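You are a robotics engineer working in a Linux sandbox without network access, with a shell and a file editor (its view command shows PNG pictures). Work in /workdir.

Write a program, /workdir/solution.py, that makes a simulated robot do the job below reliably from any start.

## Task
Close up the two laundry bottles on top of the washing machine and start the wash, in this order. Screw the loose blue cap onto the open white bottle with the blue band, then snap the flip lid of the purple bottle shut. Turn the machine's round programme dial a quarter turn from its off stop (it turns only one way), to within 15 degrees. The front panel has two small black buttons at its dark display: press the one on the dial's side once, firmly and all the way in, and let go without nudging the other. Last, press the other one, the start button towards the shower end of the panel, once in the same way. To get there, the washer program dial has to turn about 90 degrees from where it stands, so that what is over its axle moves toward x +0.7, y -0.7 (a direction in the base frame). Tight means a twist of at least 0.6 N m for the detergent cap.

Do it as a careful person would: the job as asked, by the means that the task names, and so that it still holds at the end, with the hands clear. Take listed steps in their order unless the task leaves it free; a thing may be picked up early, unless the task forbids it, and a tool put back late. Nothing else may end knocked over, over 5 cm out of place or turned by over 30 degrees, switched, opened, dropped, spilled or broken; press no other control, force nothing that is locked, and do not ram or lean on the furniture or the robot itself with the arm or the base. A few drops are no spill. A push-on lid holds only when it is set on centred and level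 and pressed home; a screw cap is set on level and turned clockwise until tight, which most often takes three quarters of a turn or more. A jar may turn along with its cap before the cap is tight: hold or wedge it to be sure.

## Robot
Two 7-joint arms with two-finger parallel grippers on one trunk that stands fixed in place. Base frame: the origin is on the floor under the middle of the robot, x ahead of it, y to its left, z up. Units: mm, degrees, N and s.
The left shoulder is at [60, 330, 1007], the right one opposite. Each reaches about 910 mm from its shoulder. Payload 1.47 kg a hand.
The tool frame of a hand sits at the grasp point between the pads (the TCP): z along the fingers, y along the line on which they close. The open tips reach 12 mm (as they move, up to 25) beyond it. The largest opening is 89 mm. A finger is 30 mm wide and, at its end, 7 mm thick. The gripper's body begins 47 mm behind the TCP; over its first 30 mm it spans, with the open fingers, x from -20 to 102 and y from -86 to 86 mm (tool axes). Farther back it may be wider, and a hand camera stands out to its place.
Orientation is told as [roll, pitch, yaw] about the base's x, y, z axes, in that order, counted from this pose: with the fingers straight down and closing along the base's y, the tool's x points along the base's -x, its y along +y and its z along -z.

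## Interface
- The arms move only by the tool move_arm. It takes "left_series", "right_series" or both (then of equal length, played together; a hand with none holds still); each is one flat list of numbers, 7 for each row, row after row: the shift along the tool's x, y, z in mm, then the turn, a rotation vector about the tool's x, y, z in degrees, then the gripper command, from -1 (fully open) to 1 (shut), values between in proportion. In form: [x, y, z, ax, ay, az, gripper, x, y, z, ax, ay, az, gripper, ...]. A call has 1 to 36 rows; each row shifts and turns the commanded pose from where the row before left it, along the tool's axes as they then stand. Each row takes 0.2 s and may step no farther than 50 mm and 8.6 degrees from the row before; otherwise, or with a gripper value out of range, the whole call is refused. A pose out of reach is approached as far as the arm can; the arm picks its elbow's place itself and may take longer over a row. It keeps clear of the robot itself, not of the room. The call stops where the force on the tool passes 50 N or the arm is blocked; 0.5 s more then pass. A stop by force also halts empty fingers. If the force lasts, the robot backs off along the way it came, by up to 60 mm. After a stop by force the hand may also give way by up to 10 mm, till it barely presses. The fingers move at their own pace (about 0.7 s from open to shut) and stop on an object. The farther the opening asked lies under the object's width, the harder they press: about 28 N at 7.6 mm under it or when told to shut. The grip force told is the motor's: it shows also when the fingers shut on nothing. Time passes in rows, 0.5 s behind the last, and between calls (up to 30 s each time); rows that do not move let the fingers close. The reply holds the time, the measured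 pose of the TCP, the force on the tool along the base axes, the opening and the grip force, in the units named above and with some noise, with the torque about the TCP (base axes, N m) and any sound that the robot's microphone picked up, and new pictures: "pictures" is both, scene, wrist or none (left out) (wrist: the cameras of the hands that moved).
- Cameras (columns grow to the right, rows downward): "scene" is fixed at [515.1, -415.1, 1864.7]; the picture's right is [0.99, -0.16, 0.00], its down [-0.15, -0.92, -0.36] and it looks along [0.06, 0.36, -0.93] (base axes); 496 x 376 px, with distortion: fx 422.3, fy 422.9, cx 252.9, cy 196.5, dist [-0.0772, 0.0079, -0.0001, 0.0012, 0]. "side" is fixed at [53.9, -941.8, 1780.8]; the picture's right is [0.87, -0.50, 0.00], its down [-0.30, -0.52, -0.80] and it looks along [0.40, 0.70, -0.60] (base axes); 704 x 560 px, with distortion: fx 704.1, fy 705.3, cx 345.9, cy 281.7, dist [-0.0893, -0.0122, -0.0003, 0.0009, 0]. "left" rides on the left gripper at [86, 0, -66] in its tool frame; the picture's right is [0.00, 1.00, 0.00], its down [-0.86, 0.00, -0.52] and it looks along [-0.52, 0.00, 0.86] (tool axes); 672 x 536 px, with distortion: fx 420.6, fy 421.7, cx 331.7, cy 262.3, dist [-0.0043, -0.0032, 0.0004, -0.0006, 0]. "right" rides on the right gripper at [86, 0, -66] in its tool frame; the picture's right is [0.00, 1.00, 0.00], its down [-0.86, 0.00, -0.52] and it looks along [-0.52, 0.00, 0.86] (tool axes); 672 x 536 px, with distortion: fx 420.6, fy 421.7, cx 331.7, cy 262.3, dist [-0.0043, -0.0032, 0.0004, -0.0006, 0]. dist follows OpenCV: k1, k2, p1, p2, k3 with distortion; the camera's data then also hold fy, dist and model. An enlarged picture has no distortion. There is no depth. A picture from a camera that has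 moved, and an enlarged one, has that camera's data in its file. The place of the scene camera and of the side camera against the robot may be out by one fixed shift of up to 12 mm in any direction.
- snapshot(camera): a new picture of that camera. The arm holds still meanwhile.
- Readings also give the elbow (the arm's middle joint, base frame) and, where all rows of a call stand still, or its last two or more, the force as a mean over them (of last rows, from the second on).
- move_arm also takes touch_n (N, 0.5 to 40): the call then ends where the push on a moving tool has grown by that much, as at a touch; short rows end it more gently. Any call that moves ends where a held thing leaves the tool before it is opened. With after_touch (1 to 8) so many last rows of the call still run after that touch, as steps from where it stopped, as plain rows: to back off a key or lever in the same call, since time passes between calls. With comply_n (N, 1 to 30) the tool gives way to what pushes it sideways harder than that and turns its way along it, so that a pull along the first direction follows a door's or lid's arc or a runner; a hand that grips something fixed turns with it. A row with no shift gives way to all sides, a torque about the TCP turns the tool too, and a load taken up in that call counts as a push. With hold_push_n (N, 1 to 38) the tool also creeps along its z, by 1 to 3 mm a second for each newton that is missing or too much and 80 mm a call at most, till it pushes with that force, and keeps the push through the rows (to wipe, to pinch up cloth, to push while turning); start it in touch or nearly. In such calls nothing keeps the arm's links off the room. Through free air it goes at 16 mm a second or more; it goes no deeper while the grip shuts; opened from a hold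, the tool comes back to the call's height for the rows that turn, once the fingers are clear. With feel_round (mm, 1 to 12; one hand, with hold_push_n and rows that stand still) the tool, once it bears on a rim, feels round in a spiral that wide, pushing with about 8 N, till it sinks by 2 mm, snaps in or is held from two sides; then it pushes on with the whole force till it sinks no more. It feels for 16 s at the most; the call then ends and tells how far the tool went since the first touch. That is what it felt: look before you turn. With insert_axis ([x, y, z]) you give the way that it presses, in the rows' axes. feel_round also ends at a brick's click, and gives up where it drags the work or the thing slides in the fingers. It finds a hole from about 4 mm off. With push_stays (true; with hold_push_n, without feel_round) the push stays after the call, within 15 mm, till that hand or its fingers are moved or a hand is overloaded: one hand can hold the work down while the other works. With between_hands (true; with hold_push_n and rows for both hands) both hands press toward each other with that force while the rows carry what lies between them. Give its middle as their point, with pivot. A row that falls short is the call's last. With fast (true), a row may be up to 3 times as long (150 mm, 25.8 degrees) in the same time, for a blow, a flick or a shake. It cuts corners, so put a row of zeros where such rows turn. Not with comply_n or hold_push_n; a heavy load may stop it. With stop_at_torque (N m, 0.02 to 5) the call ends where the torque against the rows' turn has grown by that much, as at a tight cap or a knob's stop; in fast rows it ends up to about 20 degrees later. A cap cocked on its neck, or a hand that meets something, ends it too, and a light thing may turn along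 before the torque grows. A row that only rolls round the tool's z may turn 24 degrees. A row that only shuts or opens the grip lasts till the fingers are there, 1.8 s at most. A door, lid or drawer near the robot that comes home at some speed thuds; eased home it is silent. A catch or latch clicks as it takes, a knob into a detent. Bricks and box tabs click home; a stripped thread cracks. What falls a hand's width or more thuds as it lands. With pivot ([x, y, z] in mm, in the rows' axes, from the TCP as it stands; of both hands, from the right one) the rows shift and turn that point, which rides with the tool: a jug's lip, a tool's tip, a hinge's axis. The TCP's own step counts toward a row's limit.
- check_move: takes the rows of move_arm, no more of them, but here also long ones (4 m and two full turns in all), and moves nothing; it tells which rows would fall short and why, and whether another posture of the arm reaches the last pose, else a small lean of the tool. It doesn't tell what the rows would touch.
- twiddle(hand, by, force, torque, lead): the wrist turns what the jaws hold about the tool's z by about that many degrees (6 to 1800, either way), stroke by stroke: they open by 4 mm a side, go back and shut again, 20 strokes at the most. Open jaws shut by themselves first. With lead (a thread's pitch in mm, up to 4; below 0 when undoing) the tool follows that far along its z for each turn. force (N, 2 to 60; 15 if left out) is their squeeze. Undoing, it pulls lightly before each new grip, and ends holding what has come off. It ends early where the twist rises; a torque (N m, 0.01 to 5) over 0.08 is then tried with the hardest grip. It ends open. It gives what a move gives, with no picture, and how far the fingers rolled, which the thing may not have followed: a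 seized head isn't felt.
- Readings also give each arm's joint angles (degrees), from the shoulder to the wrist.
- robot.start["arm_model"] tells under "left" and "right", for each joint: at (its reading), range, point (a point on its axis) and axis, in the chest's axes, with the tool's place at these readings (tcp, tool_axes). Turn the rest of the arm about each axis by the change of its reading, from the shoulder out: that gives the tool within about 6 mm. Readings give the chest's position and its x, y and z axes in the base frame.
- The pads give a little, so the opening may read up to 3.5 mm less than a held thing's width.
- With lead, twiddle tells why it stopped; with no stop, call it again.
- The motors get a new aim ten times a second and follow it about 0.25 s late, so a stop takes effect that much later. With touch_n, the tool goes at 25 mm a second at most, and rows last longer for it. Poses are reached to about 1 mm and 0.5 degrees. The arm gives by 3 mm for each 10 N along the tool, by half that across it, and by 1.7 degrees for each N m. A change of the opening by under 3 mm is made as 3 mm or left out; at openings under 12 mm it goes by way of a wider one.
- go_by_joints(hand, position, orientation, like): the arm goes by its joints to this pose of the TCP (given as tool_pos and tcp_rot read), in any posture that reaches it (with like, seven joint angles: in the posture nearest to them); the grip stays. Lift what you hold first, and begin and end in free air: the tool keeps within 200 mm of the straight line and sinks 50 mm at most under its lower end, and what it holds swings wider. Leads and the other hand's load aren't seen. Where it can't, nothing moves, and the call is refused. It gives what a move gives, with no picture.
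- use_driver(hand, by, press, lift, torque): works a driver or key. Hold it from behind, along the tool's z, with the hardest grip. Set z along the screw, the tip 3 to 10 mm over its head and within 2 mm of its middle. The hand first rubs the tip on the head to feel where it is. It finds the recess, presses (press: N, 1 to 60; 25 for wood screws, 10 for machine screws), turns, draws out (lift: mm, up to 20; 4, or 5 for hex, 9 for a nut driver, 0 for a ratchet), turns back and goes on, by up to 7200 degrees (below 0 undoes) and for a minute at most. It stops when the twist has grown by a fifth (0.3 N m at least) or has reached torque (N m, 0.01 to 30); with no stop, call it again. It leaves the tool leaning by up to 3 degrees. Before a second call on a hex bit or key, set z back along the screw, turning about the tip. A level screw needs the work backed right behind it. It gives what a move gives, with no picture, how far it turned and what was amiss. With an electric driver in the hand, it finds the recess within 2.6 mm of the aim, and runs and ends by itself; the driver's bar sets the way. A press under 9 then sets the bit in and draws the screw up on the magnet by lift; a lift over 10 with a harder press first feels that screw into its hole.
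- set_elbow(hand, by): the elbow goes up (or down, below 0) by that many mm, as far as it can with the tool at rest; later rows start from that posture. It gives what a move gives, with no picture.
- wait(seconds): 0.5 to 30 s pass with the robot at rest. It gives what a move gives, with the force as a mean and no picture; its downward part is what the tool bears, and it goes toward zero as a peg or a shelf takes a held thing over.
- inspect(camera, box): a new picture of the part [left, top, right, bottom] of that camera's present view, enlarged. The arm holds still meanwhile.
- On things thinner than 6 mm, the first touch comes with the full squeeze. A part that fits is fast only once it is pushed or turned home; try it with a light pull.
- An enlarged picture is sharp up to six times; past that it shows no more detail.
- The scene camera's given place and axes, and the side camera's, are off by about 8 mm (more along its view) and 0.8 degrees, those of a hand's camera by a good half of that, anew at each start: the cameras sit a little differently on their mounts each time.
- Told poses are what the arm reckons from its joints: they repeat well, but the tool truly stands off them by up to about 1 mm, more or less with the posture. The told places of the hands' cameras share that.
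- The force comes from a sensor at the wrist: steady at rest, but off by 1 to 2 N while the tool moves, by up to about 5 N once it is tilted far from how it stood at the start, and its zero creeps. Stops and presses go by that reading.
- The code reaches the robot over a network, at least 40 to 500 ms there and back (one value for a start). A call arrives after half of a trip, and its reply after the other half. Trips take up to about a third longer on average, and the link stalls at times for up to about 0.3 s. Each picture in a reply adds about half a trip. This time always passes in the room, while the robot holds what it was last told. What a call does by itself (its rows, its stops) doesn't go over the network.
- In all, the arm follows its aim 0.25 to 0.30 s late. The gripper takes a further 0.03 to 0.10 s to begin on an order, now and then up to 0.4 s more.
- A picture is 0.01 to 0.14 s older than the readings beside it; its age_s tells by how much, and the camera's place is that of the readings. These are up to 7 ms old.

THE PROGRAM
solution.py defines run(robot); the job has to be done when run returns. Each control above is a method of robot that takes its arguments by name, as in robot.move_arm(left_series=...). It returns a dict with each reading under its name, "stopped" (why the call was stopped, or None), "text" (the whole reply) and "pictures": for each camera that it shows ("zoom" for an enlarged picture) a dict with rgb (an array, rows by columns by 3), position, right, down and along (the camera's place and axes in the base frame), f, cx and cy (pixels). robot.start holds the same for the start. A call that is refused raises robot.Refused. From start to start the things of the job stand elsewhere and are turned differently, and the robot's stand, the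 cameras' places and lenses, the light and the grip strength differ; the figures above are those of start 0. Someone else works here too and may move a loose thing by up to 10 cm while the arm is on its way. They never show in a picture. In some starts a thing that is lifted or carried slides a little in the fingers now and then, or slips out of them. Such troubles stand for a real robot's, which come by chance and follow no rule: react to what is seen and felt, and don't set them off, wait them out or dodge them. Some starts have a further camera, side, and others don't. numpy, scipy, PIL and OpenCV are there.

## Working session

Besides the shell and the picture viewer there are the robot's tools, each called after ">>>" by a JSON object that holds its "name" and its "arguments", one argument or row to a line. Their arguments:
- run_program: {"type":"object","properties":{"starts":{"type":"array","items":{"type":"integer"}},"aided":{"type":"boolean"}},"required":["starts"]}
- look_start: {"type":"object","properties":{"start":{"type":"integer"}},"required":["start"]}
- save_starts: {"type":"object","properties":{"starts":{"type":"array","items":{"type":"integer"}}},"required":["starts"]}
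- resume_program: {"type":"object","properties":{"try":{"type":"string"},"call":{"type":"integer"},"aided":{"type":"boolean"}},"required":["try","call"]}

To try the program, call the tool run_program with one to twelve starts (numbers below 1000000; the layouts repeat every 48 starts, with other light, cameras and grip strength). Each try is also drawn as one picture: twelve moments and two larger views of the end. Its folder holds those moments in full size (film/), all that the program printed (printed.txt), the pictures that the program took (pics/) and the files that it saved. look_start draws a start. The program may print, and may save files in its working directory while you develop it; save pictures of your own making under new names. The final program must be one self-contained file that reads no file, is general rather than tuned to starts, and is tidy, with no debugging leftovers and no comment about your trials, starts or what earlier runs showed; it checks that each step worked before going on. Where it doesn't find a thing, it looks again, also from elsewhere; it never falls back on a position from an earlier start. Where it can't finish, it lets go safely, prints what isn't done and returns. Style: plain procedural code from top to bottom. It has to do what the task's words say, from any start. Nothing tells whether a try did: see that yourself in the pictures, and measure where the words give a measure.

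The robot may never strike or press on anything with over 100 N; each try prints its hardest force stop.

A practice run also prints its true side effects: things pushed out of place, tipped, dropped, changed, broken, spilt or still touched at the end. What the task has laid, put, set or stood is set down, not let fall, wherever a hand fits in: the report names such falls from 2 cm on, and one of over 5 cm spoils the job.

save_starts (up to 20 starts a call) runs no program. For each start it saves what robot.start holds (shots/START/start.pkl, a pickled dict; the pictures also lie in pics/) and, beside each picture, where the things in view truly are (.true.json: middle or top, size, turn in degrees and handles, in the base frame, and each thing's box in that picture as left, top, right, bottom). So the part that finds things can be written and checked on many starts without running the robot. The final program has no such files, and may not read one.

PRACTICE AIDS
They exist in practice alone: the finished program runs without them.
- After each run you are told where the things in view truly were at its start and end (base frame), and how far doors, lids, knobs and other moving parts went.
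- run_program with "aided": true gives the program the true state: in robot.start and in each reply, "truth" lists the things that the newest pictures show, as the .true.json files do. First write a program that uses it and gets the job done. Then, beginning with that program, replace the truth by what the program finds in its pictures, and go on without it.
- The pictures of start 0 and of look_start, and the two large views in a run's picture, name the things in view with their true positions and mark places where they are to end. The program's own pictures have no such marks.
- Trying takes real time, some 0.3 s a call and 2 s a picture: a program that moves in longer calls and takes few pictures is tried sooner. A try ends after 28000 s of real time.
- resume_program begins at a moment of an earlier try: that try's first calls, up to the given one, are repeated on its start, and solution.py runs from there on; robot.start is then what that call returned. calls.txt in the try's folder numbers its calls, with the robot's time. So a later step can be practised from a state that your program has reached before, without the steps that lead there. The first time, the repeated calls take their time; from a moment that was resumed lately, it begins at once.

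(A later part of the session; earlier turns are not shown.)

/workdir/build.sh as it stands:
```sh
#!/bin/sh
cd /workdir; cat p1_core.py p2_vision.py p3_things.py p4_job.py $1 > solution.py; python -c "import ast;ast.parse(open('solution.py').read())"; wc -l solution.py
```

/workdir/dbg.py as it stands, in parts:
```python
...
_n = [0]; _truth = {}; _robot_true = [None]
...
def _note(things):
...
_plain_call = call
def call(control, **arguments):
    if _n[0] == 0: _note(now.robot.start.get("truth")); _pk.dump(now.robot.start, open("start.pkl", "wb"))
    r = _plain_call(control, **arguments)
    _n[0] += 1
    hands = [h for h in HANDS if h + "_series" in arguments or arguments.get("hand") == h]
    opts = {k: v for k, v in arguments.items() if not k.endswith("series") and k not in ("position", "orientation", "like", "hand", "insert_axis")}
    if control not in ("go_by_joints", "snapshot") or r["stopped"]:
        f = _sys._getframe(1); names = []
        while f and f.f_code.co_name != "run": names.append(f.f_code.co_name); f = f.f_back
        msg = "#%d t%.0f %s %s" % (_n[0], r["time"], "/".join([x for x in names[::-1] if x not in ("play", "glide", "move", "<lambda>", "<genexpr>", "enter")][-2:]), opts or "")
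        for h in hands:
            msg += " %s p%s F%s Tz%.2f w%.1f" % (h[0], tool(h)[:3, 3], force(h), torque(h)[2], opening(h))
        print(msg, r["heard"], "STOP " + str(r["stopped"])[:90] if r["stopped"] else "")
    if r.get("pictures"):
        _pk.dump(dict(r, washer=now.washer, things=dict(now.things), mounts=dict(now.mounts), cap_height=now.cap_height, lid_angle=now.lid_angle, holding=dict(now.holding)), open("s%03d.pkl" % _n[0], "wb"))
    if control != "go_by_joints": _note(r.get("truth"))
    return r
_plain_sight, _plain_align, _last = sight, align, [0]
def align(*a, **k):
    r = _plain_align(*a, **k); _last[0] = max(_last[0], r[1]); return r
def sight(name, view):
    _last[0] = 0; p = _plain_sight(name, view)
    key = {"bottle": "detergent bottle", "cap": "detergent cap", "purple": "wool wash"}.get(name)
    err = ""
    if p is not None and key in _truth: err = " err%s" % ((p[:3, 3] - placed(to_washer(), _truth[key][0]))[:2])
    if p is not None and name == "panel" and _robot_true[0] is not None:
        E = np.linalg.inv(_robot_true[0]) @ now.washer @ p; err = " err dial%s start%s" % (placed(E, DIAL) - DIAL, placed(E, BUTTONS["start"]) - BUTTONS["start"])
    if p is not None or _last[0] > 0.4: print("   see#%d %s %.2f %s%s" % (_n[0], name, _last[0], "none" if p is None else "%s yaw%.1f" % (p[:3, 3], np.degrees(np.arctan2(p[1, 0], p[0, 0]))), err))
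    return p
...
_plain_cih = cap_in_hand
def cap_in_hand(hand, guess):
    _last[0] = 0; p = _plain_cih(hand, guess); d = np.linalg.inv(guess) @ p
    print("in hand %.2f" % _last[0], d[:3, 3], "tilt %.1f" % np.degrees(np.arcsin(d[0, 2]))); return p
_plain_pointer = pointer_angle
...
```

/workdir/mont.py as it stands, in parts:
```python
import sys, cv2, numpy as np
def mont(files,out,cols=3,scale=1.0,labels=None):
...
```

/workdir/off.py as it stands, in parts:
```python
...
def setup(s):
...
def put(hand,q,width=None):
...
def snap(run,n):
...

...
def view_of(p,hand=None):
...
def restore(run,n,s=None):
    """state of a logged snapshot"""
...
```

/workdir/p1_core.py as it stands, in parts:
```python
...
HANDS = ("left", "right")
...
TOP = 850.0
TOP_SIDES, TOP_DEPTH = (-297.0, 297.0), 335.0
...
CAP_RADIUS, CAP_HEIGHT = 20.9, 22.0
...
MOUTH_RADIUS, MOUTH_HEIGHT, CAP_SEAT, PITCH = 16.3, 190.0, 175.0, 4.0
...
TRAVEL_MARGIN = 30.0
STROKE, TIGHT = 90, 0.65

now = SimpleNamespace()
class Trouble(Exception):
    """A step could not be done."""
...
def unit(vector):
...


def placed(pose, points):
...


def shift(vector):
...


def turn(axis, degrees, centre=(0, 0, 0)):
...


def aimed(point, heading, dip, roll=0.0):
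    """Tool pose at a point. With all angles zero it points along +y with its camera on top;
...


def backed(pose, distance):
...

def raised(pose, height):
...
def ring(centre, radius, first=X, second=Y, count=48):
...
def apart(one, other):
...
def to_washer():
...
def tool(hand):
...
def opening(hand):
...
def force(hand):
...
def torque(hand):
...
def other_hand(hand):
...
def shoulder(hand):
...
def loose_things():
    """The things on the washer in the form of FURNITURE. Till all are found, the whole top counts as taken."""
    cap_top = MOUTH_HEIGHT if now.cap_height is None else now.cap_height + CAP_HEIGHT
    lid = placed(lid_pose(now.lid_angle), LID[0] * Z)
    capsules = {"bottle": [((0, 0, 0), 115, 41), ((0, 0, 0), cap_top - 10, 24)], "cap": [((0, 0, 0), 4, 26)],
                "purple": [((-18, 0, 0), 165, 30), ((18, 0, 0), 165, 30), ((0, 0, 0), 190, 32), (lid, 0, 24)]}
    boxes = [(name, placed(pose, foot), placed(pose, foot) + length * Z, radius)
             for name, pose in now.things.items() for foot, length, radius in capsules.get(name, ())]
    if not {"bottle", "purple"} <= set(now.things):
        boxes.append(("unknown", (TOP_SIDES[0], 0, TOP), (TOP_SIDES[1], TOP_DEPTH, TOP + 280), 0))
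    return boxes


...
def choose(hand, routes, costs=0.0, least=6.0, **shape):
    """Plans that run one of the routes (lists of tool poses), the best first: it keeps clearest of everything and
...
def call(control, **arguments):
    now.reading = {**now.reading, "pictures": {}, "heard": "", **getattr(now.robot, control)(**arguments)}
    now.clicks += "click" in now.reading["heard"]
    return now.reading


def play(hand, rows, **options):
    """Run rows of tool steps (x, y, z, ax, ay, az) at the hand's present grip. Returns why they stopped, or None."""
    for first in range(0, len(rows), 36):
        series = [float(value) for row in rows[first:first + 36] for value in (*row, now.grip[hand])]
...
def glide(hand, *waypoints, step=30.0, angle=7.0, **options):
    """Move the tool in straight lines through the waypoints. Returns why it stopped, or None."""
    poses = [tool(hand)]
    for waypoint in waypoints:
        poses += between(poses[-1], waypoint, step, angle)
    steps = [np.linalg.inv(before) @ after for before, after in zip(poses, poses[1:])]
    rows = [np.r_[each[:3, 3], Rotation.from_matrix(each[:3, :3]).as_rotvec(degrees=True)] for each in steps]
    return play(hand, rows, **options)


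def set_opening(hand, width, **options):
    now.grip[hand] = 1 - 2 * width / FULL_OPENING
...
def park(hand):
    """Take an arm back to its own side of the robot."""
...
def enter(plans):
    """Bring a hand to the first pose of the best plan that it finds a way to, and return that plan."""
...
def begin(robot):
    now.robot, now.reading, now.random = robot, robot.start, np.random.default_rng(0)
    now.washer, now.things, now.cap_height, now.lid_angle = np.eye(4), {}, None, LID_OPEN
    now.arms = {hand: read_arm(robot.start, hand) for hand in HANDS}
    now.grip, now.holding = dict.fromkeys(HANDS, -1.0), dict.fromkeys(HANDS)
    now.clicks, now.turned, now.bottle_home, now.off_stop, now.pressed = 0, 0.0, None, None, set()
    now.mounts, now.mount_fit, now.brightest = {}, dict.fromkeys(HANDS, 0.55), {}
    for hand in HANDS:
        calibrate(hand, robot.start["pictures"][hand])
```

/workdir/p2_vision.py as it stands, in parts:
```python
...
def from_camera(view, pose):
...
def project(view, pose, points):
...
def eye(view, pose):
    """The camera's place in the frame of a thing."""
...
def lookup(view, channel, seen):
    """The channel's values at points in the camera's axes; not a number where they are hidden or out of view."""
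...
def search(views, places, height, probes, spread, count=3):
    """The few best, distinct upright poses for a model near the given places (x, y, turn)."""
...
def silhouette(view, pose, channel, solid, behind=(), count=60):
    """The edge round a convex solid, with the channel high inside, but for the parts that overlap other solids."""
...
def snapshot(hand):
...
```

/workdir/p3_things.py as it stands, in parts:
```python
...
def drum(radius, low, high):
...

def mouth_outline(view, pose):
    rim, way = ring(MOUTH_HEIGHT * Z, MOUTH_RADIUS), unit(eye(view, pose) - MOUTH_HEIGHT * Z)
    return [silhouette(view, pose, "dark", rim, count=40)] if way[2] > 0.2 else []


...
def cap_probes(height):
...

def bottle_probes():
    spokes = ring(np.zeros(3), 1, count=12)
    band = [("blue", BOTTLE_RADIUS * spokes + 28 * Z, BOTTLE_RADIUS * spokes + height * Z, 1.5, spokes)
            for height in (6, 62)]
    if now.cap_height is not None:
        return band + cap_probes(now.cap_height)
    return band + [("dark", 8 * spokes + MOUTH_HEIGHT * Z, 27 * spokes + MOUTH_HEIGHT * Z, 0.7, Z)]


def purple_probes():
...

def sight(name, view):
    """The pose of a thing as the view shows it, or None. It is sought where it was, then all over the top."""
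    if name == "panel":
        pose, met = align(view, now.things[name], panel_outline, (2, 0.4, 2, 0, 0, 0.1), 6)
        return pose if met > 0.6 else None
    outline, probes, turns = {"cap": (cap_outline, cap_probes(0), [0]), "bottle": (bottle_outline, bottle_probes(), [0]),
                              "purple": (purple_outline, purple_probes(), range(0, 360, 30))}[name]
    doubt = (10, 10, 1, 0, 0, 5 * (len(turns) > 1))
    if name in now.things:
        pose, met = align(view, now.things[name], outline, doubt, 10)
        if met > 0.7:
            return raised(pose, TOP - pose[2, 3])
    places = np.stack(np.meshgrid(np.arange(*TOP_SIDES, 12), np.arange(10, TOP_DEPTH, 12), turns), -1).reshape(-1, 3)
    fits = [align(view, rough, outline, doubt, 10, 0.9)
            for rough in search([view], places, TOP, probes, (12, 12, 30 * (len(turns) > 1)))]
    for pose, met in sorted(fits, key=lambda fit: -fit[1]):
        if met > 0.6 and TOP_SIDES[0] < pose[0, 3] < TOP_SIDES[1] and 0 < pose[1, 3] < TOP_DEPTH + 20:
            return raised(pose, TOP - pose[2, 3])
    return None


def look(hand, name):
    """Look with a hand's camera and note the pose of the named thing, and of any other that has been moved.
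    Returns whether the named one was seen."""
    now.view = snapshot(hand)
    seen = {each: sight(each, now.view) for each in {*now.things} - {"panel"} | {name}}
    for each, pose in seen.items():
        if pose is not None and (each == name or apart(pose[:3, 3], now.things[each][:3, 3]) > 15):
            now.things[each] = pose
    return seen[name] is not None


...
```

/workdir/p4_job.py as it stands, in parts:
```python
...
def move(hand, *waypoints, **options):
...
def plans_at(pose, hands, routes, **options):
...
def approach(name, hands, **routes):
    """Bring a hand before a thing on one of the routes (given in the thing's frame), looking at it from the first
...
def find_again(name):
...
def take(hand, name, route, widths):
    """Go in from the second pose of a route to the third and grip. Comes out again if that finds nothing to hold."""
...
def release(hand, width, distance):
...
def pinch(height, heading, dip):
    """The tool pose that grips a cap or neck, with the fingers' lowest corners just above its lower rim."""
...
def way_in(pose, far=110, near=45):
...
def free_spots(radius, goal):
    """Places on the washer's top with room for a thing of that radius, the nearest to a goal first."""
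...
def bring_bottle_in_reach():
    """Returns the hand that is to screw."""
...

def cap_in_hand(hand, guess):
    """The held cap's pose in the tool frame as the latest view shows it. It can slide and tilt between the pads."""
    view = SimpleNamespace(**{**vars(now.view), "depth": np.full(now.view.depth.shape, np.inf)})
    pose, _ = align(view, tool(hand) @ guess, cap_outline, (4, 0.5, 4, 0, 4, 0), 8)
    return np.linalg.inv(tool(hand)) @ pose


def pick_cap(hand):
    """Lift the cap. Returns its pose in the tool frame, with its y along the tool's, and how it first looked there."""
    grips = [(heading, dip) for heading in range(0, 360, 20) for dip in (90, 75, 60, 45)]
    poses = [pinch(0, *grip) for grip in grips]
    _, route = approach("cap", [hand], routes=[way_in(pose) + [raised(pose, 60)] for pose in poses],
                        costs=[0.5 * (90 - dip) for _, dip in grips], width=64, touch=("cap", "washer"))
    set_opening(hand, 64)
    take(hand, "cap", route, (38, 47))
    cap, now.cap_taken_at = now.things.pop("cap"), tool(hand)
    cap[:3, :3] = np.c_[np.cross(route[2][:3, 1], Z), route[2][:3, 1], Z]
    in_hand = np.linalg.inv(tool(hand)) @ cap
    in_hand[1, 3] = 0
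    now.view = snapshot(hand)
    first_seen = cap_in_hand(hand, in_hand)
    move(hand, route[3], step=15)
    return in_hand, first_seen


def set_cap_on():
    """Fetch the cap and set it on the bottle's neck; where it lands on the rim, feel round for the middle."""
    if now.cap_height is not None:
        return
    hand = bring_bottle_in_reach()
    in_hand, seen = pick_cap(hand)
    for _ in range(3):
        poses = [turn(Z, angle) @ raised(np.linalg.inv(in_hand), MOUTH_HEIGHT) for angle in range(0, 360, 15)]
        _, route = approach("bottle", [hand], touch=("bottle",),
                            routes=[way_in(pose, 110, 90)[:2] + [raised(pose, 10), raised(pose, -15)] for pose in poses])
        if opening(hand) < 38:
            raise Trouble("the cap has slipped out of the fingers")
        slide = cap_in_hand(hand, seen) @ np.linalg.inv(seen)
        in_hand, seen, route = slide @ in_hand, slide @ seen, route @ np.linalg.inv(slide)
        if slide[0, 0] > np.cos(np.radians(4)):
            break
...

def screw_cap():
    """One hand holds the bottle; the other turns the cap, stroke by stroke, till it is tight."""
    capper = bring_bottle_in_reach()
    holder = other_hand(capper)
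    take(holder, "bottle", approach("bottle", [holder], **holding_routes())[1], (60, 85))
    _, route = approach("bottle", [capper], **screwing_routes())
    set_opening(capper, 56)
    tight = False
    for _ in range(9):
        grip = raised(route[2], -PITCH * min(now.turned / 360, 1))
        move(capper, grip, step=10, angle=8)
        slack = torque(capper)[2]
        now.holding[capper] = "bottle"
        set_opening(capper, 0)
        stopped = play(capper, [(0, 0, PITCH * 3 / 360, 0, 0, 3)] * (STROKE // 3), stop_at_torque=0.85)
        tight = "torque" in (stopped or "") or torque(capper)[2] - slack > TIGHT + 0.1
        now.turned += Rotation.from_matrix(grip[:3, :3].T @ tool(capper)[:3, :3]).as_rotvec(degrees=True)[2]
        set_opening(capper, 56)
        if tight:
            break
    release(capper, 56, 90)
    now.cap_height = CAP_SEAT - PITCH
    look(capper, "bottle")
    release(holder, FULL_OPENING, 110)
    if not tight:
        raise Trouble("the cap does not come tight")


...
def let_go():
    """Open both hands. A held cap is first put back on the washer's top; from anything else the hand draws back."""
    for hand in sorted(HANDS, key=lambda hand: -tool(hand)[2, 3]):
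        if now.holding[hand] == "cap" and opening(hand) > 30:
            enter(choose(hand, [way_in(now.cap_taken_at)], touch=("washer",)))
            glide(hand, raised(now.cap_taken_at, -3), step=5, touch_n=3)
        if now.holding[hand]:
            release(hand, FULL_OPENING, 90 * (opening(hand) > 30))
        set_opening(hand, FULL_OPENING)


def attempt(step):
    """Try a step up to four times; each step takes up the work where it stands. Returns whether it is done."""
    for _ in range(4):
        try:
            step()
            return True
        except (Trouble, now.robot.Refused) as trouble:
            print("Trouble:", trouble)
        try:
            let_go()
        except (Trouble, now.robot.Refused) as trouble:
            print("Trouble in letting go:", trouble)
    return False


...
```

```bash
cd /workdir && export OMP_NUM_THREADS=1 OPENBLAS_NUM_THREADS=1 && cat > t34.py <<'E'
from off import *
np.set_printoptions(precision=2)
r=snap('021_start6086',2); print(r['text'][:600]); print(r.keys()); print({k:v for k,v in r['pictures'][list(r['pictures'])[0]].items() if k!='rgb'})
for run in ['021_start6086','020_start7']:
  folder='runs/'+run
  for n in [int(f[-7:-4]) for f in sorted(glob.glob(folder+'/s[0-9]*.pkl'))]:
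    v=restore(run,n); r=now.reading; cam=list(r['pictures'])[0]; now.mounts={}; v=view_of(r['pictures'][cam],cam)
    M=np.linalg.inv(now.washer@tool(cam))@v.pose
    print(n,cam,M[:3,3],Rotation.from_matrix(MOUNT[:3,:3].T@M[:3,:3]).as_rotvec(degrees=True),r['pictures'][cam].get('age_s'))
E
python t34.py
```

```text
taken
dict_keys(['stopped', 'text', 'time', 'left_tool_pos', 'left_tcp_rot', 'left_ft_force', 'left_ft_torque', 'left_grip_width', 'left_gripper_force', 'left_joint angles', 'left_elbow', 'right_tool_pos', 'right_tcp_rot', 'right_ft_force', 'right_ft_torque', 'right_grip_width', 'right_gripper_force', 'right_joint angles', 'right_elbow', 'chest position', 'chest axes', 'truth', 'pictures', 'arm_model', 'heard', "right joints allow a turn about the tool's z of", 'taken', 'washer', 'things', 'mounts', 'cap_height', 'lid_angle', 'holding'])
{'position': array([ 330.8, -303.8, 1439.7]), 'right': array([ 0.57, -0.82,  0.  ]), 'down': array([-0.71, -0.5 , -0.5 ]), 'along': array([ 0.41,  0.29, -0.86]), 'f': 420.6, 'cx': 331.7, 'cy': 262.3, 'fy': 421.7, 'dist': array([-0., -0.,  0., -0.,  0.]), 'model': 'radial', 'age_s': 0.029}
2 right [ 86.29   0.19 -66.03] [ 0.03  0.01 -0.13] 0.029
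4 left [ 86.88  -0.23 -67.3 ] [ 0.    0.01 -0.04] 0.016
6 left [ 87.    -0.52 -66.9 ] [-0.01  0.02 -0.03] 0.015
10 left [ 86.79  -0.34 -66.8 ] [ 0.    0.03 -0.05] 0.035
13 left [ 87.33  -0.57 -67.65] [-0.16 -0.02 -0.11] 0.027
15 left [ 87.26  -0.28 -66.16] [ 0.02  0.01 -0.08] 0.032
23 right [ 86.68   0.14 -65.95] [-0.04 -0.06 -0.04] 0.042
25 right [ 86.37  -0.15 -66.04] [-0.05 -0.04 -0.1 ] 0.034
29 left [ 86.62  -0.6  -66.85] [ 0.03  0.06 -0.07] 0.04
31 left [ 87.12  -0.09 -67.06] [ 0.04  0.07 -0.12] 0.013
52 left [ 87.26  -0.1  -67.05] [-0.01 -0.05 -0.06] 0.031
57 left [ 86.78  -0.33 -67.42] [ 0.07 -0.08 -0.01] 0.03
59 left [ 86.83  -0.52 -67.18] [ 0.11  0.01 -0.06] 0.03
67 left [ 86.77  -0.34 -66.94] [ 0.11 -0.06 -0.12] 0.04
76 right [ 85.9   -0.04 -66.19] [-0.04  0.08 -0.09] 0.02
78 right [ 86.31  -0.2  -66.  ] [-0.09 -0.   -0.15] 0.036
80 right [ 86.72   0.14 -66.44] [-0.   -0.   -0.06] 0.029
88 right [ 86.43   0.14 -66.23] [-0.04  0.1  -0.06] 0.018
90 right [ 86.03   0.37 -66.05] [ 0.08 -0.05 -0.05] 0.015
92 right [ 86.41   0.54 -66.18] [ 0.02  0.03 -0.05] 0.044
94 right [ 86.24   0.54 -66.09] [ 0.02  0.04 -0.04] 0.041
104 right [ 86.14   0.53 -65.63] [-0.   -0.04 -0.08] 0.033
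108 right [ 86.32  -0.48 -66.38] [0.02 0.06 0.1 ] 0.021
110 right [ 87.43  -0.17 -66.48] [ 0.08 -0.04 -0.13] 0.03
112 right [ 86.46   0.49 -66.2 ] [ 0.05  0.04 -0.02] 0.021
123 right [ 86.55   0.29 -66.55] [ 0.04  0.03 -0.03] 0.029
2 right [ 86.45   0.12 -66.13] [-0.04  0.01 -0.1 ] 0.05
4 left [ 86.85  -0.76 -66.67] [-0.06  0.12  0.02] 0.03
6 left [ 86.54  -0.61 -66.27] [ 0.06 -0.05 -0.01] 0.036
15 left [ 86.98  -0.39 -67.04] [-0.02  0.02  0.07] 0.037
22 left [ 87.7   -0.92 -66.86] [-0.07  0.05 -0.01] 0.038
24 left [ 86.35  -0.91 -66.09] [-0.06 -0.04 -0.06] 0.056
28 left [ 86.63  -0.25 -66.82] [0.02 0.02 0.01] 0.049
31 left [ 86.6   -0.64 -67.67] [0.07 0.04 0.1 ] 0.029
33 left [ 87.07  -0.24 -67.09] [ 0.02  0.05 -0.04] 0.052
35 left [ 86.24   0.11 -68.14] [0.03 0.12 0.04] 0.024
37 left [ 87.    -0.26 -66.76] [ 0.   -0.08 -0.05] 0.033
39 left [ 86.81  -0.17 -67.17] [-0.02 -0.02 -0.07] 0.025
41 left [ 86.74  -0.08 -66.31] [ 0.   -0.07 -0.07] 0.044
43 left [ 87.01  -0.22 -67.1 ] [ 0.03  0.05 -0.03] 0.046
45 left [ 87.1   -0.37 -66.99] [ 0.01 -0.03 -0.05] 0.028
47 left [ 86.62  -0.52 -67.48] [0.01 0.04 0.01] 0.044
56 right [ 86.2    0.71 -65.96] [-0.03 -0.06 -0.05] 0.033
58 left [ 87.14   0.21 -66.66] [-0.05 -0.07 -0.05] 0.038
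60 left [ 86.84  -0.73 -66.35] [ 0.06 -0.   -0.04] 0.044
62 left [ 86.98  -0.54 -66.76] [ 0.06  0.01 -0.09] 0.028
66 left [ 86.4   -0.29 -66.8 ] [-0.03 -0.03 -0.01] 0.048
69 left [ 86.88   0.11 -66.83] [ 0.05 -0.04  0.04] 0.034
71 left [ 86.79  -0.14 -67.13] [ 0.02 -0.04 -0.07] 0.046
73 left [ 86.99  -0.58 -67.18] [ 0.02  0.06 -0.  ] 0.046
75 left [ 87.04  -0.42 -66.99] [ 0.04  0.   -0.08] 0.027
77 left [ 87.25  -0.18 -65.9 ] [-0.07 -0.12 -0.07] 0.047
84 right [ 85.08   0.67 -65.94] [ 0.09 -0.28  0.29] 0.032
86 right [ 86.1    0.15 -66.68] [-0.01  0.1   0.11] 0.035
90 left [ 86.89  -0.8  -66.65] [-0.02  0.09 -0.14] 0.026
92 left [ 86.6   -0.91 -65.85] [-0.04  0.12 -0.02] 0.039
113 left [ 86.86  -0.07 -66.75] [ 0.06 -0.02 -0.  ] 0.052
118 left [ 85.87  -0.28 -67.1 ] [ 0.1  -0.03 -0.02] 0.026
120 left [ 86.43  -0.06 -66.77] [-0.03  0.01 -0.01] 0.045
128 left [ 86.85  -0.45 -66.89] [-0.02  0.02 -0.  ] 0.028
140 left [ 86.99   0.04 -66.98] [-0.04 -0.03  0.08] 0.057
142 left [ 86.96  -0.55 -66.33] [-0.04 -0.04 -0.05] 0.039
151 left [ 86.61  -0.3  -67.24] [ 0.03 -0.04  0.02] 0.039
153 right [ 86.54   0.19 -66.1 ] [-0.01 -0.05 -0.02] 0.048
155 right [ 86.15  -0.08 -66.96] [-0.08 -0.01 -0.04] 0.031
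157 right [ 86.43   0.19 -66.51] [-0.03  0.04  0.01] 0.027
165 right [ 86.16   0.3  -65.95] [ 0.04 -0.05 -0.  ] 0.023
167 right [ 86.22   0.53 -66.46] [-0.   -0.1   0.14] 0.048
169 right [ 86.6   -0.26 -65.81] [-0.07 -0.05 -0.04] 0.034
171 right [ 86.39  -0.04 -66.14] [ 0.03 -0.05 -0.03] 0.035
180 right [ 86.7    0.52 -65.99] [ 0.01 -0.05 -0.04] 0.027
184 right [ 86.24   0.43 -66.73] [-0.03  0.18  0.15] 0.043
186 right [ 86.31   0.1  -66.47] [-0.    0.04  0.05] 0.021
188 right [ 86.36   0.22 -66.34] [-0.   -0.04  0.01] 0.029
198 right [ 86.28   0.52 -66.4 ] [ 0.04 -0.08 -0.03] 0.051
```

```bash
cd /workdir && mkdir -p bak2 && cp p[1-4]_*.py dbg.py bak2/ && python - <<'E'
import re
def sub(f,a,b,n=1):
    s=open(f).read(); assert s.count(a)>=1,(f,a); assert n==0 or s.count(a)==n,(f,a,s.count(a)); open(f,'w').write(s.replace(a,b))
# ---- core
sub('p1_core.py','''    now.clicks += "click" in now.reading["heard"]
    return now.reading
''','''    now.clicks += "click" in now.reading["heard"]
    for hand in HANDS:
        if now.holding[hand] == "cap" and opening(hand) < 30:
            now.holding[hand], now.cap_fell = None, True
            raise Trouble("the cap has slipped out of the fingers")
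    return now.reading
''')
sub('p1_core.py','''    """Move the tool in straight lines through the waypoints. Returns why it stopped, or None."""''',
 '''    """Move the tool in straight lines through the waypoints and let it settle. Returns why it stopped, or None."""''')
sub('p1_core.py','''    return play(hand, rows, **options)


def set_opening''','''    return play(hand, rows + 2 * [np.zeros(6)], **options)


def set_opening''')
sub('p1_core.py','''    now.clicks, now.turned,''','''    now.in_hand, now.cap_fell, now.cap_lying = None, False, False
    now.clicks, now.turned,''')
sub('p1_core.py','''"cap": [((0, 0, 0), 4, 26)],
                "purple":''','''
                "cap": [((0, 0, 0), 20 if now.cap_lying else 4, 26)],
                "purple":''')
sub('p1_core.py','cap_top - 10, 24)], \n','cap_top - 10, 24)],\n')
# ---- things
sub('p3_things.py','''def mouth_outline(''','''def on_side():
    """The cap's own frame over its foot when it lies on its side."""
    return shift(CAP_RADIUS * Z) @ turn(Y, 90) @ shift(-CAP_HEIGHT / 2 * Z)


def lying_cap_outline(view, pose):
    return [silhouette(view, pose, "blue", placed(on_side(), drum(CAP_RADIUS, 0.5, CAP_HEIGHT - 0.5)))]


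def is_hollow(view, cap):
    """Whether the cap's end that faces the view is its open one: a bright rim round a dark inside."""
    rings = np.array([ring(CAP_HEIGHT * Z, CAP_RADIUS - inset) for inset in (0.4, 1, 1.6, 5)])
    *rim, inside = -lookup(view, "dark", placed(from_camera(view, cap), rings))
    return np.mean(inside < 0.8 * np.max(rim, 0)) > 0.4


def mouth_outline(''')
sub('p3_things.py','''def bottle_probes():''','''def lying_cap_probes():
    middle, spokes = CAP_HEIGHT / 2 * Z, ring(np.zeros(3), 1, count=8)
    inside = np.concatenate([middle + 15 * spokes + side * 6 * Z for side in (-1, 0, 1)])
    outside = np.concatenate([middle + 18 * spokes - 24 * Z, middle + 32 * spokes, middle + 18 * spokes + 24 * Z])
    return [("blue", placed(on_side(), inside), placed(on_side(), outside), 1, None)]


def bottle_probes():''')
s=open('p3_things.py').read()
a=s.index('def sight(name, view):'); b=s.index('def look(hand, name):')
s=s[:a]+'''def locate(view, last, outline, probes, turns=(0,)):
    """A model's pose on the washer's top, and how well it fits. It is sought where it last was, then all over."""
    turning = len(turns) > 1
    doubt = (10, 10, 1, 0, 0, 5 * turning)
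    if last is not None:
        pose, met = align(view, last, outline, doubt, 10)
        if met > 0.7:
            return pose, met
    places = np.stack(np.meshgrid(np.arange(*TOP_SIDES, 12), np.arange(10, TOP_DEPTH, 12), turns), -1).reshape(-1, 3)
    fits = [align(view, rough, outline, doubt, 10, 0.9)
            for rough in search([view], places, TOP, probes, (12, 12, 30 * turning))]
    fits = [(pose, met) for pose, met in fits if abs(pose[0, 3]) < TOP_SIDES[1] and 0 < pose[1, 3] < TOP_DEPTH + 20]
    return max(fits, key=lambda fit: fit[1], default=(None, 0))


def sight(name, view):
    """The pose of a thing as the view shows it, or None. A cap that has fallen may lie on its side."""
    last = now.things.get(name)
    if name == "panel":
        pose, met = align(view, last, panel_outline, (2, 0.4, 2, 0, 0, 0.1), 6)
        return pose if met > 0.6 else None
    models = {"cap": (cap_outline, cap_probes(0)), "bottle": (bottle_outline, bottle_probes()),
              "purple": (purple_outline, purple_probes(), range(0, 360, 30))}
    pose, met = locate(view, last, *models[name])
    if name == "cap" and now.cap_fell:
        lying_pose, lying_met = locate(view, last, lying_cap_outline, lying_cap_probes(), range(0, 180, 30))
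        if max(met, lying_met) > 0.6:
            now.cap_lying = lying_met > met
            pose, met = (lying_pose, lying_met) if now.cap_lying else (pose, met)
    return raised(pose, TOP - pose[2, 3]) if met > 0.6 else None


'''+s[b:]
open('p3_things.py','w').write(s)
# ---- job
s=open('p4_job.py').read()
a=s.index('def cap_in_hand(hand, guess):'); b=s.index('def screw_cap():')
s=s[:a]+'''def cap_in_hand(hand, guess):
    """The held cap's pose in the tool frame as the latest view shows it, and the picture's rows that it spans."""
    view = SimpleNamespace(**{**vars(now.view), "depth": np.full(now.view.depth.shape, np.inf)})
    pose, _ = align(view, tool(hand) @ guess, cap_outline, (4, 0.5, 4, 0, 4, 0), 8)
    rows = project(view, pose, drum(CAP_RADIUS, 0, CAP_HEIGHT))[:, 1]
    return np.linalg.inv(tool(hand)) @ pose, np.array([rows.min(), rows.max()])


def cap_routes():
    """Ways to pinch the cap across its diameter, with the hand on the side of one of its ends."""
    if now.cap_lying:
        grips = [(heading, dip, roll) for heading in (0, 180) for dip, roll in ((35, 0), (55, 180))]
    else:
        grips = [(heading, dip, 0) for heading in range(0, 360, 20) for dip in (90, 75, 60, 45)]
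    lie = on_side() if now.cap_lying else np.eye(4)
    poses = [turn(Z, heading) @ lie @ pinch(0, 90, dip) @ turn(Z, roll) for heading, dip, roll in grips]
    return dict(routes=[way_in(pose) + [raised(pose, 60)] for pose in poses],
                costs=[0.5 * (90 - dip) for _, dip, _ in grips], width=64, touch=("cap", "washer"))


def hold_cap(hand, route, middle, axis):
    """Grip the cap, whose axis points to the hand's side. Notes its pose in the tool frame and how it looks there."""
    set_opening(hand, 64)
    take(hand, "cap", route, (38, 47))
    cap, across = shift(middle - CAP_HEIGHT / 2 * axis), route[2][:3, 1]
    cap[:3, :3] = np.c_[np.cross(across, axis), across, axis]
    now.in_hand = np.linalg.inv(tool(hand)) @ cap
    now.in_hand[1, 3] = 0


def pick_cap(capper):
    """Lift the cap, with the capper if that reaches it. Returns the hand that then holds it by its closed end."""
    if "cap" not in now.things:
        find_again("cap")
    lying, routes = now.cap_lying, cap_routes()
    hand = capper if plans_at(now.things["cap"], [capper], **routes) else other_hand(capper)
    _, route = approach("cap", [hand], **routes)
    if now.cap_lying != lying:
        move(hand, route[0])
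        raise Trouble("the cap lies otherwise than it seemed from afar")
    foot = now.things["cap"]
    axis = -np.sign(route[2][:3, 2] @ foot[:3, 0]) * foot[:3, 0] if lying else Z
    hold_cap(hand, route, foot[:3, 3] + (CAP_RADIUS if lying else CAP_HEIGHT / 2) * Z, axis)
    wrong_way = now.cap_fell and is_hollow(now.view, tool(hand) @ now.in_hand)
    del now.things["cap"]
    now.view = snapshot(hand)
    now.first_seen = cap_in_hand(hand, now.in_hand)
    move(hand, route[3], step=15)
    return hand_over(hand) if wrong_way else hand


def hand_over(giver):
    """Pass the cap before the chest to the other hand, which takes it by its far end. Returns that hand."""
    taker = other_hand(giver)
    park(taker)
    places = [to_washer() @ aimed((ahead, 0, height), 0 if giver == "left" else 180, dip)
              for ahead in (350, 430) for height in (1120, 1220) for dip in (-20, 0)]
    enter(choose(giver, [[place @ turn(Z, roll) @ np.linalg.inv(now.in_hand)]
                         for place in places for roll in range(0, 360, 45)], least=25))
    cap = tool(giver) @ now.in_hand @ turn(Y, 180, CAP_HEIGHT / 2 * Z)
    routes = [way_in(cap @ pinch(2, heading, dip)) for heading in (0, 180) for dip in (90, 75)]
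    route = enter(choose(taker, routes, least=1, width=64)).route
    move(taker, route[1])
    hold_cap(taker, route, placed(cap, CAP_HEIGHT / 2 * Z), cap[:3, 2])
    release(giver, 64, 90)
    now.view = snapshot(taker)
    now.first_seen = cap_in_hand(taker, now.in_hand)
    return taker


def put_cap_down(hand):
    """Stand the held cap on a free spot that is near to both arms."""
    near = (shoulder("left") + shoulder("right")) / 2
    spots = [spot for spot in free_spots(60, near) if apart(spot, now.things["bottle"][:3, 3]) > 120][:12]
    poses = [shift(spot) @ turn(Z, angle) @ np.linalg.inv(now.in_hand) for spot in spots for angle in range(0, 360, 30)]
    plan = enter(choose(hand, [[raised(pose, 70), pose, backed(pose, 90)] for pose in poses],
                        [0.05 * apart(pose[:3, 3], near) for pose in poses], width=64, touch=("washer",)))
    glide(hand, raised(plan.route[1], -6), step=4, touch_n=3)
    now.things["cap"], now.cap_lying = shift(placed(plan.route[1] @ now.in_hand, np.zeros(3))), False
    release(hand, 64, 90)


def rim_contact(hand):
    """Bear down a little on a cap that has landed on the neck's rim. Returns the side on which it bears."""
    slack_force, slack_torque = force(hand), torque(hand)
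    glide(hand, raised(tool(hand), -3), step=1)
    lever = tool(hand)[:3, :3] @ now.in_hand[:3, 3] / 1000
    return unit(np.cross(Z, torque(hand) - slack_torque - np.cross(lever, force(hand) - slack_force)) + 1e-6 * X)


def set_cap_on():
    """Fetch the cap and set it on the bottle's neck; where it lands on the rim, feel for the middle."""
    if now.cap_height is not None:
        return
    capper = bring_bottle_in_reach()
    hand = pick_cap(capper)
    if hand != capper:
        put_cap_down(hand)
        hand = pick_cap(capper)
    (first_pose, first_rows), as_taken = now.first_seen, now.in_hand
    for _ in range(3):
        poses = [turn(Z, angle) @ raised(np.linalg.inv(now.in_hand), MOUTH_HEIGHT) for angle in range(0, 360, 15)]
        routes = [way_in(pose, 110, 90)[:2] + [raised(pose, 10), raised(pose, -15)] for pose in poses]
        above, before = approach("bottle", [hand], routes=routes, touch=("bottle",))[1][2], now.in_hand
        pose, rows = cap_in_hand(hand, before @ np.linalg.inv(as_taken) @ first_pose)
        slid = np.abs(rows - first_rows).max() > 4
        now.in_hand = pose @ np.linalg.inv(first_pose) @ as_taken if slid else as_taken
        above = above @ before @ np.linalg.inv(now.in_hand)
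        if before[:3, 2] @ now.in_hand[:3, 2] > np.cos(np.radians(4)):
            break
    for _ in range(10):
        move(hand, above, step=15)
        if not glide(hand, raised(above, -31), step=2, touch_n=3):
            break
        if (tool(hand) @ now.in_hand)[2, 3] < TOP + CAP_SEAT + 6:
            now.cap_height = CAP_SEAT
            return release(hand, 64, 90)
        above[:2, 3] = tool(hand)[:2, 3] + 1.3 * rim_contact(hand)[:2]
    move(hand, above, backed(above, 80))
    raise Trouble("the cap does not go onto the neck")


'''+s[b:]
open('p4_job.py','w').write(s)
sub('p4_job.py','''        if now.holding[hand] == "cap" and opening(hand) > 30:
            enter(choose(hand, [way_in(now.cap_taken_at)], touch=("washer",)))
            glide(hand, raised(now.cap_taken_at, -3), step=5, touch_n=3)
''','''        if now.holding[hand] == "cap":
            put_cap_down(hand)
''')
sub('p4_job.py','''    tight = False
    for _ in range(9):''','''    stops = 0
    for _ in range(10):''')
sub('p4_job.py','''        tight = "torque" in (stopped or "") or torque(capper)[2] - slack > TIGHT + 0.1
        now.turned += Rotation.from_matrix(grip[:3, :3].T @ tool(capper)[:3, :3]).as_rotvec(degrees=True)[2]
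        set_opening(capper, 56)
''','''        resists = "torque" in (stopped or "") or torque(capper)[2] - slack > TIGHT
        stops = stops + 1 if resists else 0
        now.turned += Rotation.from_matrix(grip[:3, :3].T @ tool(capper)[:3, :3]).as_rotvec(degrees=True)[2]
        set_opening(capper, 56)
        tight = stops >= (1 if now.turned > 240 else 3)
''')
sub('p1_core.py','STROKE, TIGHT = 90, 0.65','STROKE, TIGHT = 90, 0.75')
sub('p4_job.py','''    """One hand holds the bottle; the other turns the cap, stroke by stroke, till it is tight."""''',
'''    """One hand holds the bottle; the other turns the cap, stroke by stroke, till it is tight.
    A cap that resists early may only be cocked, and is tried again with a fresh grip."""''')
sub('p4_job.py','''    """Try a step up to four times; each step takes up the work where it stands. Returns whether it is done."""
    for _ in range(4):''','''    """Try a step up to six times; each step takes up the work where it stands. Returns whether it is done."""
    for _ in range(6):''')
sub('dbg.py','''    _last[0] = 0; p = _plain_cih(hand, guess); d = np.linalg.inv(guess) @ p
    print("in hand %.2f" % _last[0], d[:3, 3], "tilt %.1f" % np.degrees(np.arcsin(d[0, 2]))); return p''',
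'''    _last[0] = 0; p, rows = _plain_cih(hand, guess); d = np.linalg.inv(guess) @ p
    print("in hand %.2f" % _last[0], d[:3, 3], "tilt %.1f" % np.degrees(np.arcsin(d[0, 2])), "rows", rows); return p, rows
_plain_rim = rim_contact
def rim_contact(hand):
    d = _plain_rim(hand); print("rim contact", d); return d
_plain_hollow = is_hollow
def is_hollow(view, cap):
    d = _plain_hollow(view, cap); print("hollow", d); return d''')
sub('dbg.py','''    r = _plain_call(control, **arguments)
    _n[0] += 1''','''    _n[0] += 1
    try: r = _plain_call(control, **arguments)
    except Trouble:
        print("#%d SLIP" % _n[0], now.reading["heard"], now.reading["stopped"]); _note(now.reading.get("truth")); raise''')
sub('dbg.py','holding=dict(now.holding))','holding=dict(now.holding), cap_fell=now.cap_fell, cap_lying=now.cap_lying)')
sub('dbg.py','''"none" if p is None else''','''"none" if p is None else "lying " * int(name == "cap" and now.cap_lying) +''')
E
./build.sh dbg.py; grep -n "see#" dbg.py | cut -c1-330
```

```text
1553 solution.py
52:    if p is not None or _last[0] > 0.4: print("   see#%d %s %.2f %s%s" % (_n[0], name, _last[0], "none" if p is None else "lying " * int(name == "cap" and now.cap_lying) + "%s yaw%.1f" % (p[:3, 3], np.degrees(np.arctan2(p[1, 0], p[0, 0]))), err))
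```

```bash
cd /workdir && export OMP_NUM_THREADS=1 OPENBLAS_NUM_THREADS=1 && sed -i 's/for height in (1120, 1220) for dip in (-20, 0)\]/for height in (1200, 1280) for dip in (-15, 15)]/' p4_job.py && cat > t35.py <<'E'
from off import *
import sys
for s in (0,1,3,21,40,11):
  for giver in HANDS:
    out=[]
    for dip,roll in ((90,0),(60,0),(45,0),(35,0),(55,180)):
        setup(s); taker=other_hand(giver)
        side=1 if taker=='left' else -1
        poses=[to_washer()@aimed((a,side*o,1270),h,90) for a in (240,300) for o in (400,470) for h in range(0,360,45)]
        put(taker,choose(taker,[[p] for p in poses],least=20)[0].entry)
        now.in_hand=np.linalg.inv(pinch(0,90,dip)@turn(Z,roll)); now.holding[giver]='cap'; now.reading[giver+'_grip_width']=42; del now.things['cap']
        places=[to_washer()@aimed((ahead,0,height),0 if giver=='left' else 180,d) for ahead in (350,430) for height in (1200,1280) for d in (-15,15)]
        pl=choose(giver,[[place@turn(Z,r)@np.linalg.inv(now.in_hand)] for place in places for r in range(0,360,45)],least=25)
        if not pl: out.append('nogive'); continue
        put(giver,pl[0].entry,42)
        cap=tool(giver)@now.in_hand@turn(Y,180,CAP_HEIGHT/2*Z)
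        pt=choose(taker,[way_in(cap@pinch(2,h,d)) for h in (0,180) for d in (90,75)],least=1,width=64)
        out.append('g%.0f/r%.0f t%s'%(pl[0].gap,pl[0].reserve,'%.0f/r%.0f'%(pt[0].gap,pt[0].reserve) if pt else ' NONE'))
    print(s,giver,' | '.join(out))
E
python t35.py
cat > t36.py <<'E'
from off import *
for run,ns in [('021_start3035',(57,61,63,101,103,105,39,41,43,4,6)),('020_start12',(25,27)),('021_start6086',(4,6)),('020_start7',(4,6))]:
  for n in ns:
    v=restore(run,n); now.cap_fell=True; now.things.pop('cap',None)
    t=time.process_time()
    a=locate(v,None,cap_outline,cap_probes(0)); b=locate(v,None,lying_cap_outline,lying_cap_probes(),range(0,180,30))
    if a[0] is None: continue
    rings=np.array([ring(CAP_HEIGHT*Z,CAP_RADIUS-i) for i in (0.4,1,1.6,5)])
    *rim,inside=-lookup(v,'dark',placed(from_camera(v,raised(a[0],TOP-a[0][2,3])),rings))
    print(run,n,'stand %.2f lying %.2f'%(a[1],b[1]),'ratio',np.percentile(inside/np.max(rim,0),[10,40,60,90]).round(2).tolist(),'cpu %.1f'%(time.process_time()-t))
E
python t36.py
```

```text
0 left g101/r40 t18/r57 | g97/r26 t21/r57 | g103/r55 t19/r33 | g100/r44 t18/r32 | g100/r72 t20/r47
0 right g103/r47 t18/r58 | g98/r27 t21/r50 | g108/r68 t19/r55 | g100/r42 t16/r33 | g98/r82 t20/r33
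1 left g101/r41 t18/r58 | g41/r26 t20/r31 | g110/r73 t19/r53 | g101/r46 t17/r33 | g100/r72 t20/r47
1 right g101/r42 t18/r58 | g98/r26 t21/r50 | g108/r70 t19/r55 | g100/r45 t16/r33 | g98/r82 t20/r33
3 left g100/r43 t18/r25 | g108/r68 t20/r33 | g103/r55 t19/r33 | g102/r52 t16/r33 | g76/r74 t20/r34
3 right g103/r47 t18/r57 | g98/r26 t21/r50 | g108/r68 t20/r56 | g100/r40 t18/r19 | g98/r82 t20/r32
21 left g101/r42 t17/r47 | g98/r26 t21/r50 | g108/r69 t19/r55 | g100/r45 t16/r33 | g98/r82 t20/r33
21 right g79/r41 t18/r55 | g98/r26 t20/r31 | g103/r54 t19/r33 | g75/r56 t18/r58 | g100/r72 t20/r47
40 left g102/r43 t18/r58 | g98/r26 t21/r50 | g109/r71 t19/r55 | g107/r67 t17/r55 | g99/r83 t20/r33
40 right g101/r41 t17/r47 | g98/r26 t20/r31 | g103/r54 t19/r33 | g52/r25 t18/r58 | g100/r72 t20/r47
11 left g101/r40 t18/r58 | g51/r26 t20/r31 | g110/r77 t19/r54 | g101/r46 t17/r33 | g100/r72 t20/r47
11 right g101/r41 t18/r58 | g98/r26 t21/r50 | g109/r71 t19/r55 | g50/r25 t18/r58 | g100/r73 t20/r47
021_start3035 57 stand 1.00 lying 1.00 ratio [0.28, 0.38, 0.54, 0.75] cpu 0.3
021_start3035 61 stand 1.00 lying 0.63 ratio [0.26, 0.32, 0.45, 0.67] cpu 0.4
021_start3035 63 stand 1.00 lying 0.55 ratio [0.19, 0.25, 0.31, 0.58] cpu 0.4
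021_start3035 101 stand 0.95 lying 0.92 ratio [0.31, 0.46, 0.52, 0.77] cpu 0.3
021_start3035 103 stand 1.00 lying 0.62 ratio [0.25, 0.34, 0.45, 0.67] cpu 0.4
021_start3035 105 stand 1.00 lying 0.58 ratio [0.17, 0.23, 0.31, 0.58] cpu 0.4
021_start3035 39 stand 1.00 lying 0.58 ratio [0.66, 0.71, 0.89, 1.0] cpu 0.3
021_start3035 41 stand 0.88 lying 0.37 ratio [0.75, 0.89, 0.94, 1.03] cpu 0.4
021_start3035 43 stand 1.00 lying 0.37 ratio [0.7, 0.77, 0.92, 1.02] cpu 0.4
021_start3035 4 stand 0.87 lying 0.37 ratio [0.81, 0.92, 0.97, 1.02] cpu 0.4
021_start3035 6 stand 1.00 lying 0.37 ratio [0.75, 0.83, 0.92, 1.01] cpu 0.4
020_start12 25 stand 1.00 lying 0.35 ratio [0.93, 0.99, 1.03, 1.07] cpu 0.4
020_start12 27 stand 1.00 lying 0.35 ratio [0.8, 0.9, 0.95, 1.0] cpu 0.3
021_start6086 4 stand 1.00 lying 0.30 ratio [0.79, 0.89, 0.95, 1.01] cpu 0.3
021_start6086 6 stand 1.00 lying 0.35 ratio [0.61, 0.78, 0.92, 1.01] cpu 0.4
020_start7 4 stand 0.25 lying 0.37 ratio [0.86, 0.99, 1.0, 1.08] cpu 0.3
020_start7 6 stand 0.20 lying 0.30 ratio [0.68, 1.0, 1.0, 1.14] cpu 0.3
```

```bash
cd /workdir && python - <<'E'
s=open('p3_things.py').read()
s=s.replace("for inset in (0.4, 1, 1.6, 5)])","for inset in (0.4, 1, 1.6, 4)])").replace("return np.mean(inside < 0.8 * np.max(rim, 0)) > 0.4","return np.nanmedian(inside / np.max(rim, 0)) < 0.65")
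open('p3_things.py','w').write(s)
E
cat > exp_drop.py <<'E'
# dev only: let the cap fall once, then see whether it gets onto the bottle
_pick = pick_cap; _done = [False]
def pick_cap(capper):
    hand = _pick(capper)
    if not _done[0]:
        _done[0] = True
        rng = np.random.default_rng(int(abs(now.robot.start["left_tool_pos"][0]) * 10 + now.robot.start["pictures"]["scene"]["rgb"].sum() % 1000))
        mode = MODE or rng.choice(["side", "side", "flip", "drop"])
        print("MODE", mode)
        if mode == "flip":
            hand = hand_over(hand); put_cap_down(hand)
        else:
            b = now.things["bottle"][:3, 3]
            spots = [s for s in free_spots(50, (b + np.array([-47, 96, 850])) / 2) if apart(s, b) > 100][:8]
            h = 25 if mode == "side" else rng.uniform(100, 220)
            poses = [shift(s + h * Z) @ turn(Z, a) @ turn(Y, t if mode == "side" else t * rng.uniform(0.1, 0.6), 11 * Z) @ on_side() @ np.linalg.inv(on_side()) @ np.linalg.inv(now.in_hand)
                     for s in spots for a in range(0, 360, 30) for t in (-70, 70)]
            plan = enter(choose(hand, [[raised(p, 50), p] for p in poses], rng.uniform(0, 30, len(poses)), width=64))
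            glide(hand, plan.route[1]); release(hand, 64, 60)
        now.things.pop("cap", None); now.cap_fell = True
        raise Trouble("DEV drop")
    return hand
MODE = None
def screw_cap(): raise SystemExit
_r2 = _plain_run
def _plain_run(robot):
    try: _r2(robot)
    except SystemExit: print("All done (set on)")
E
cat dbg.py exp_drop.py > /tmp/d.py; ./build.sh /tmp/d.py
```

```text
1581 solution.py
```

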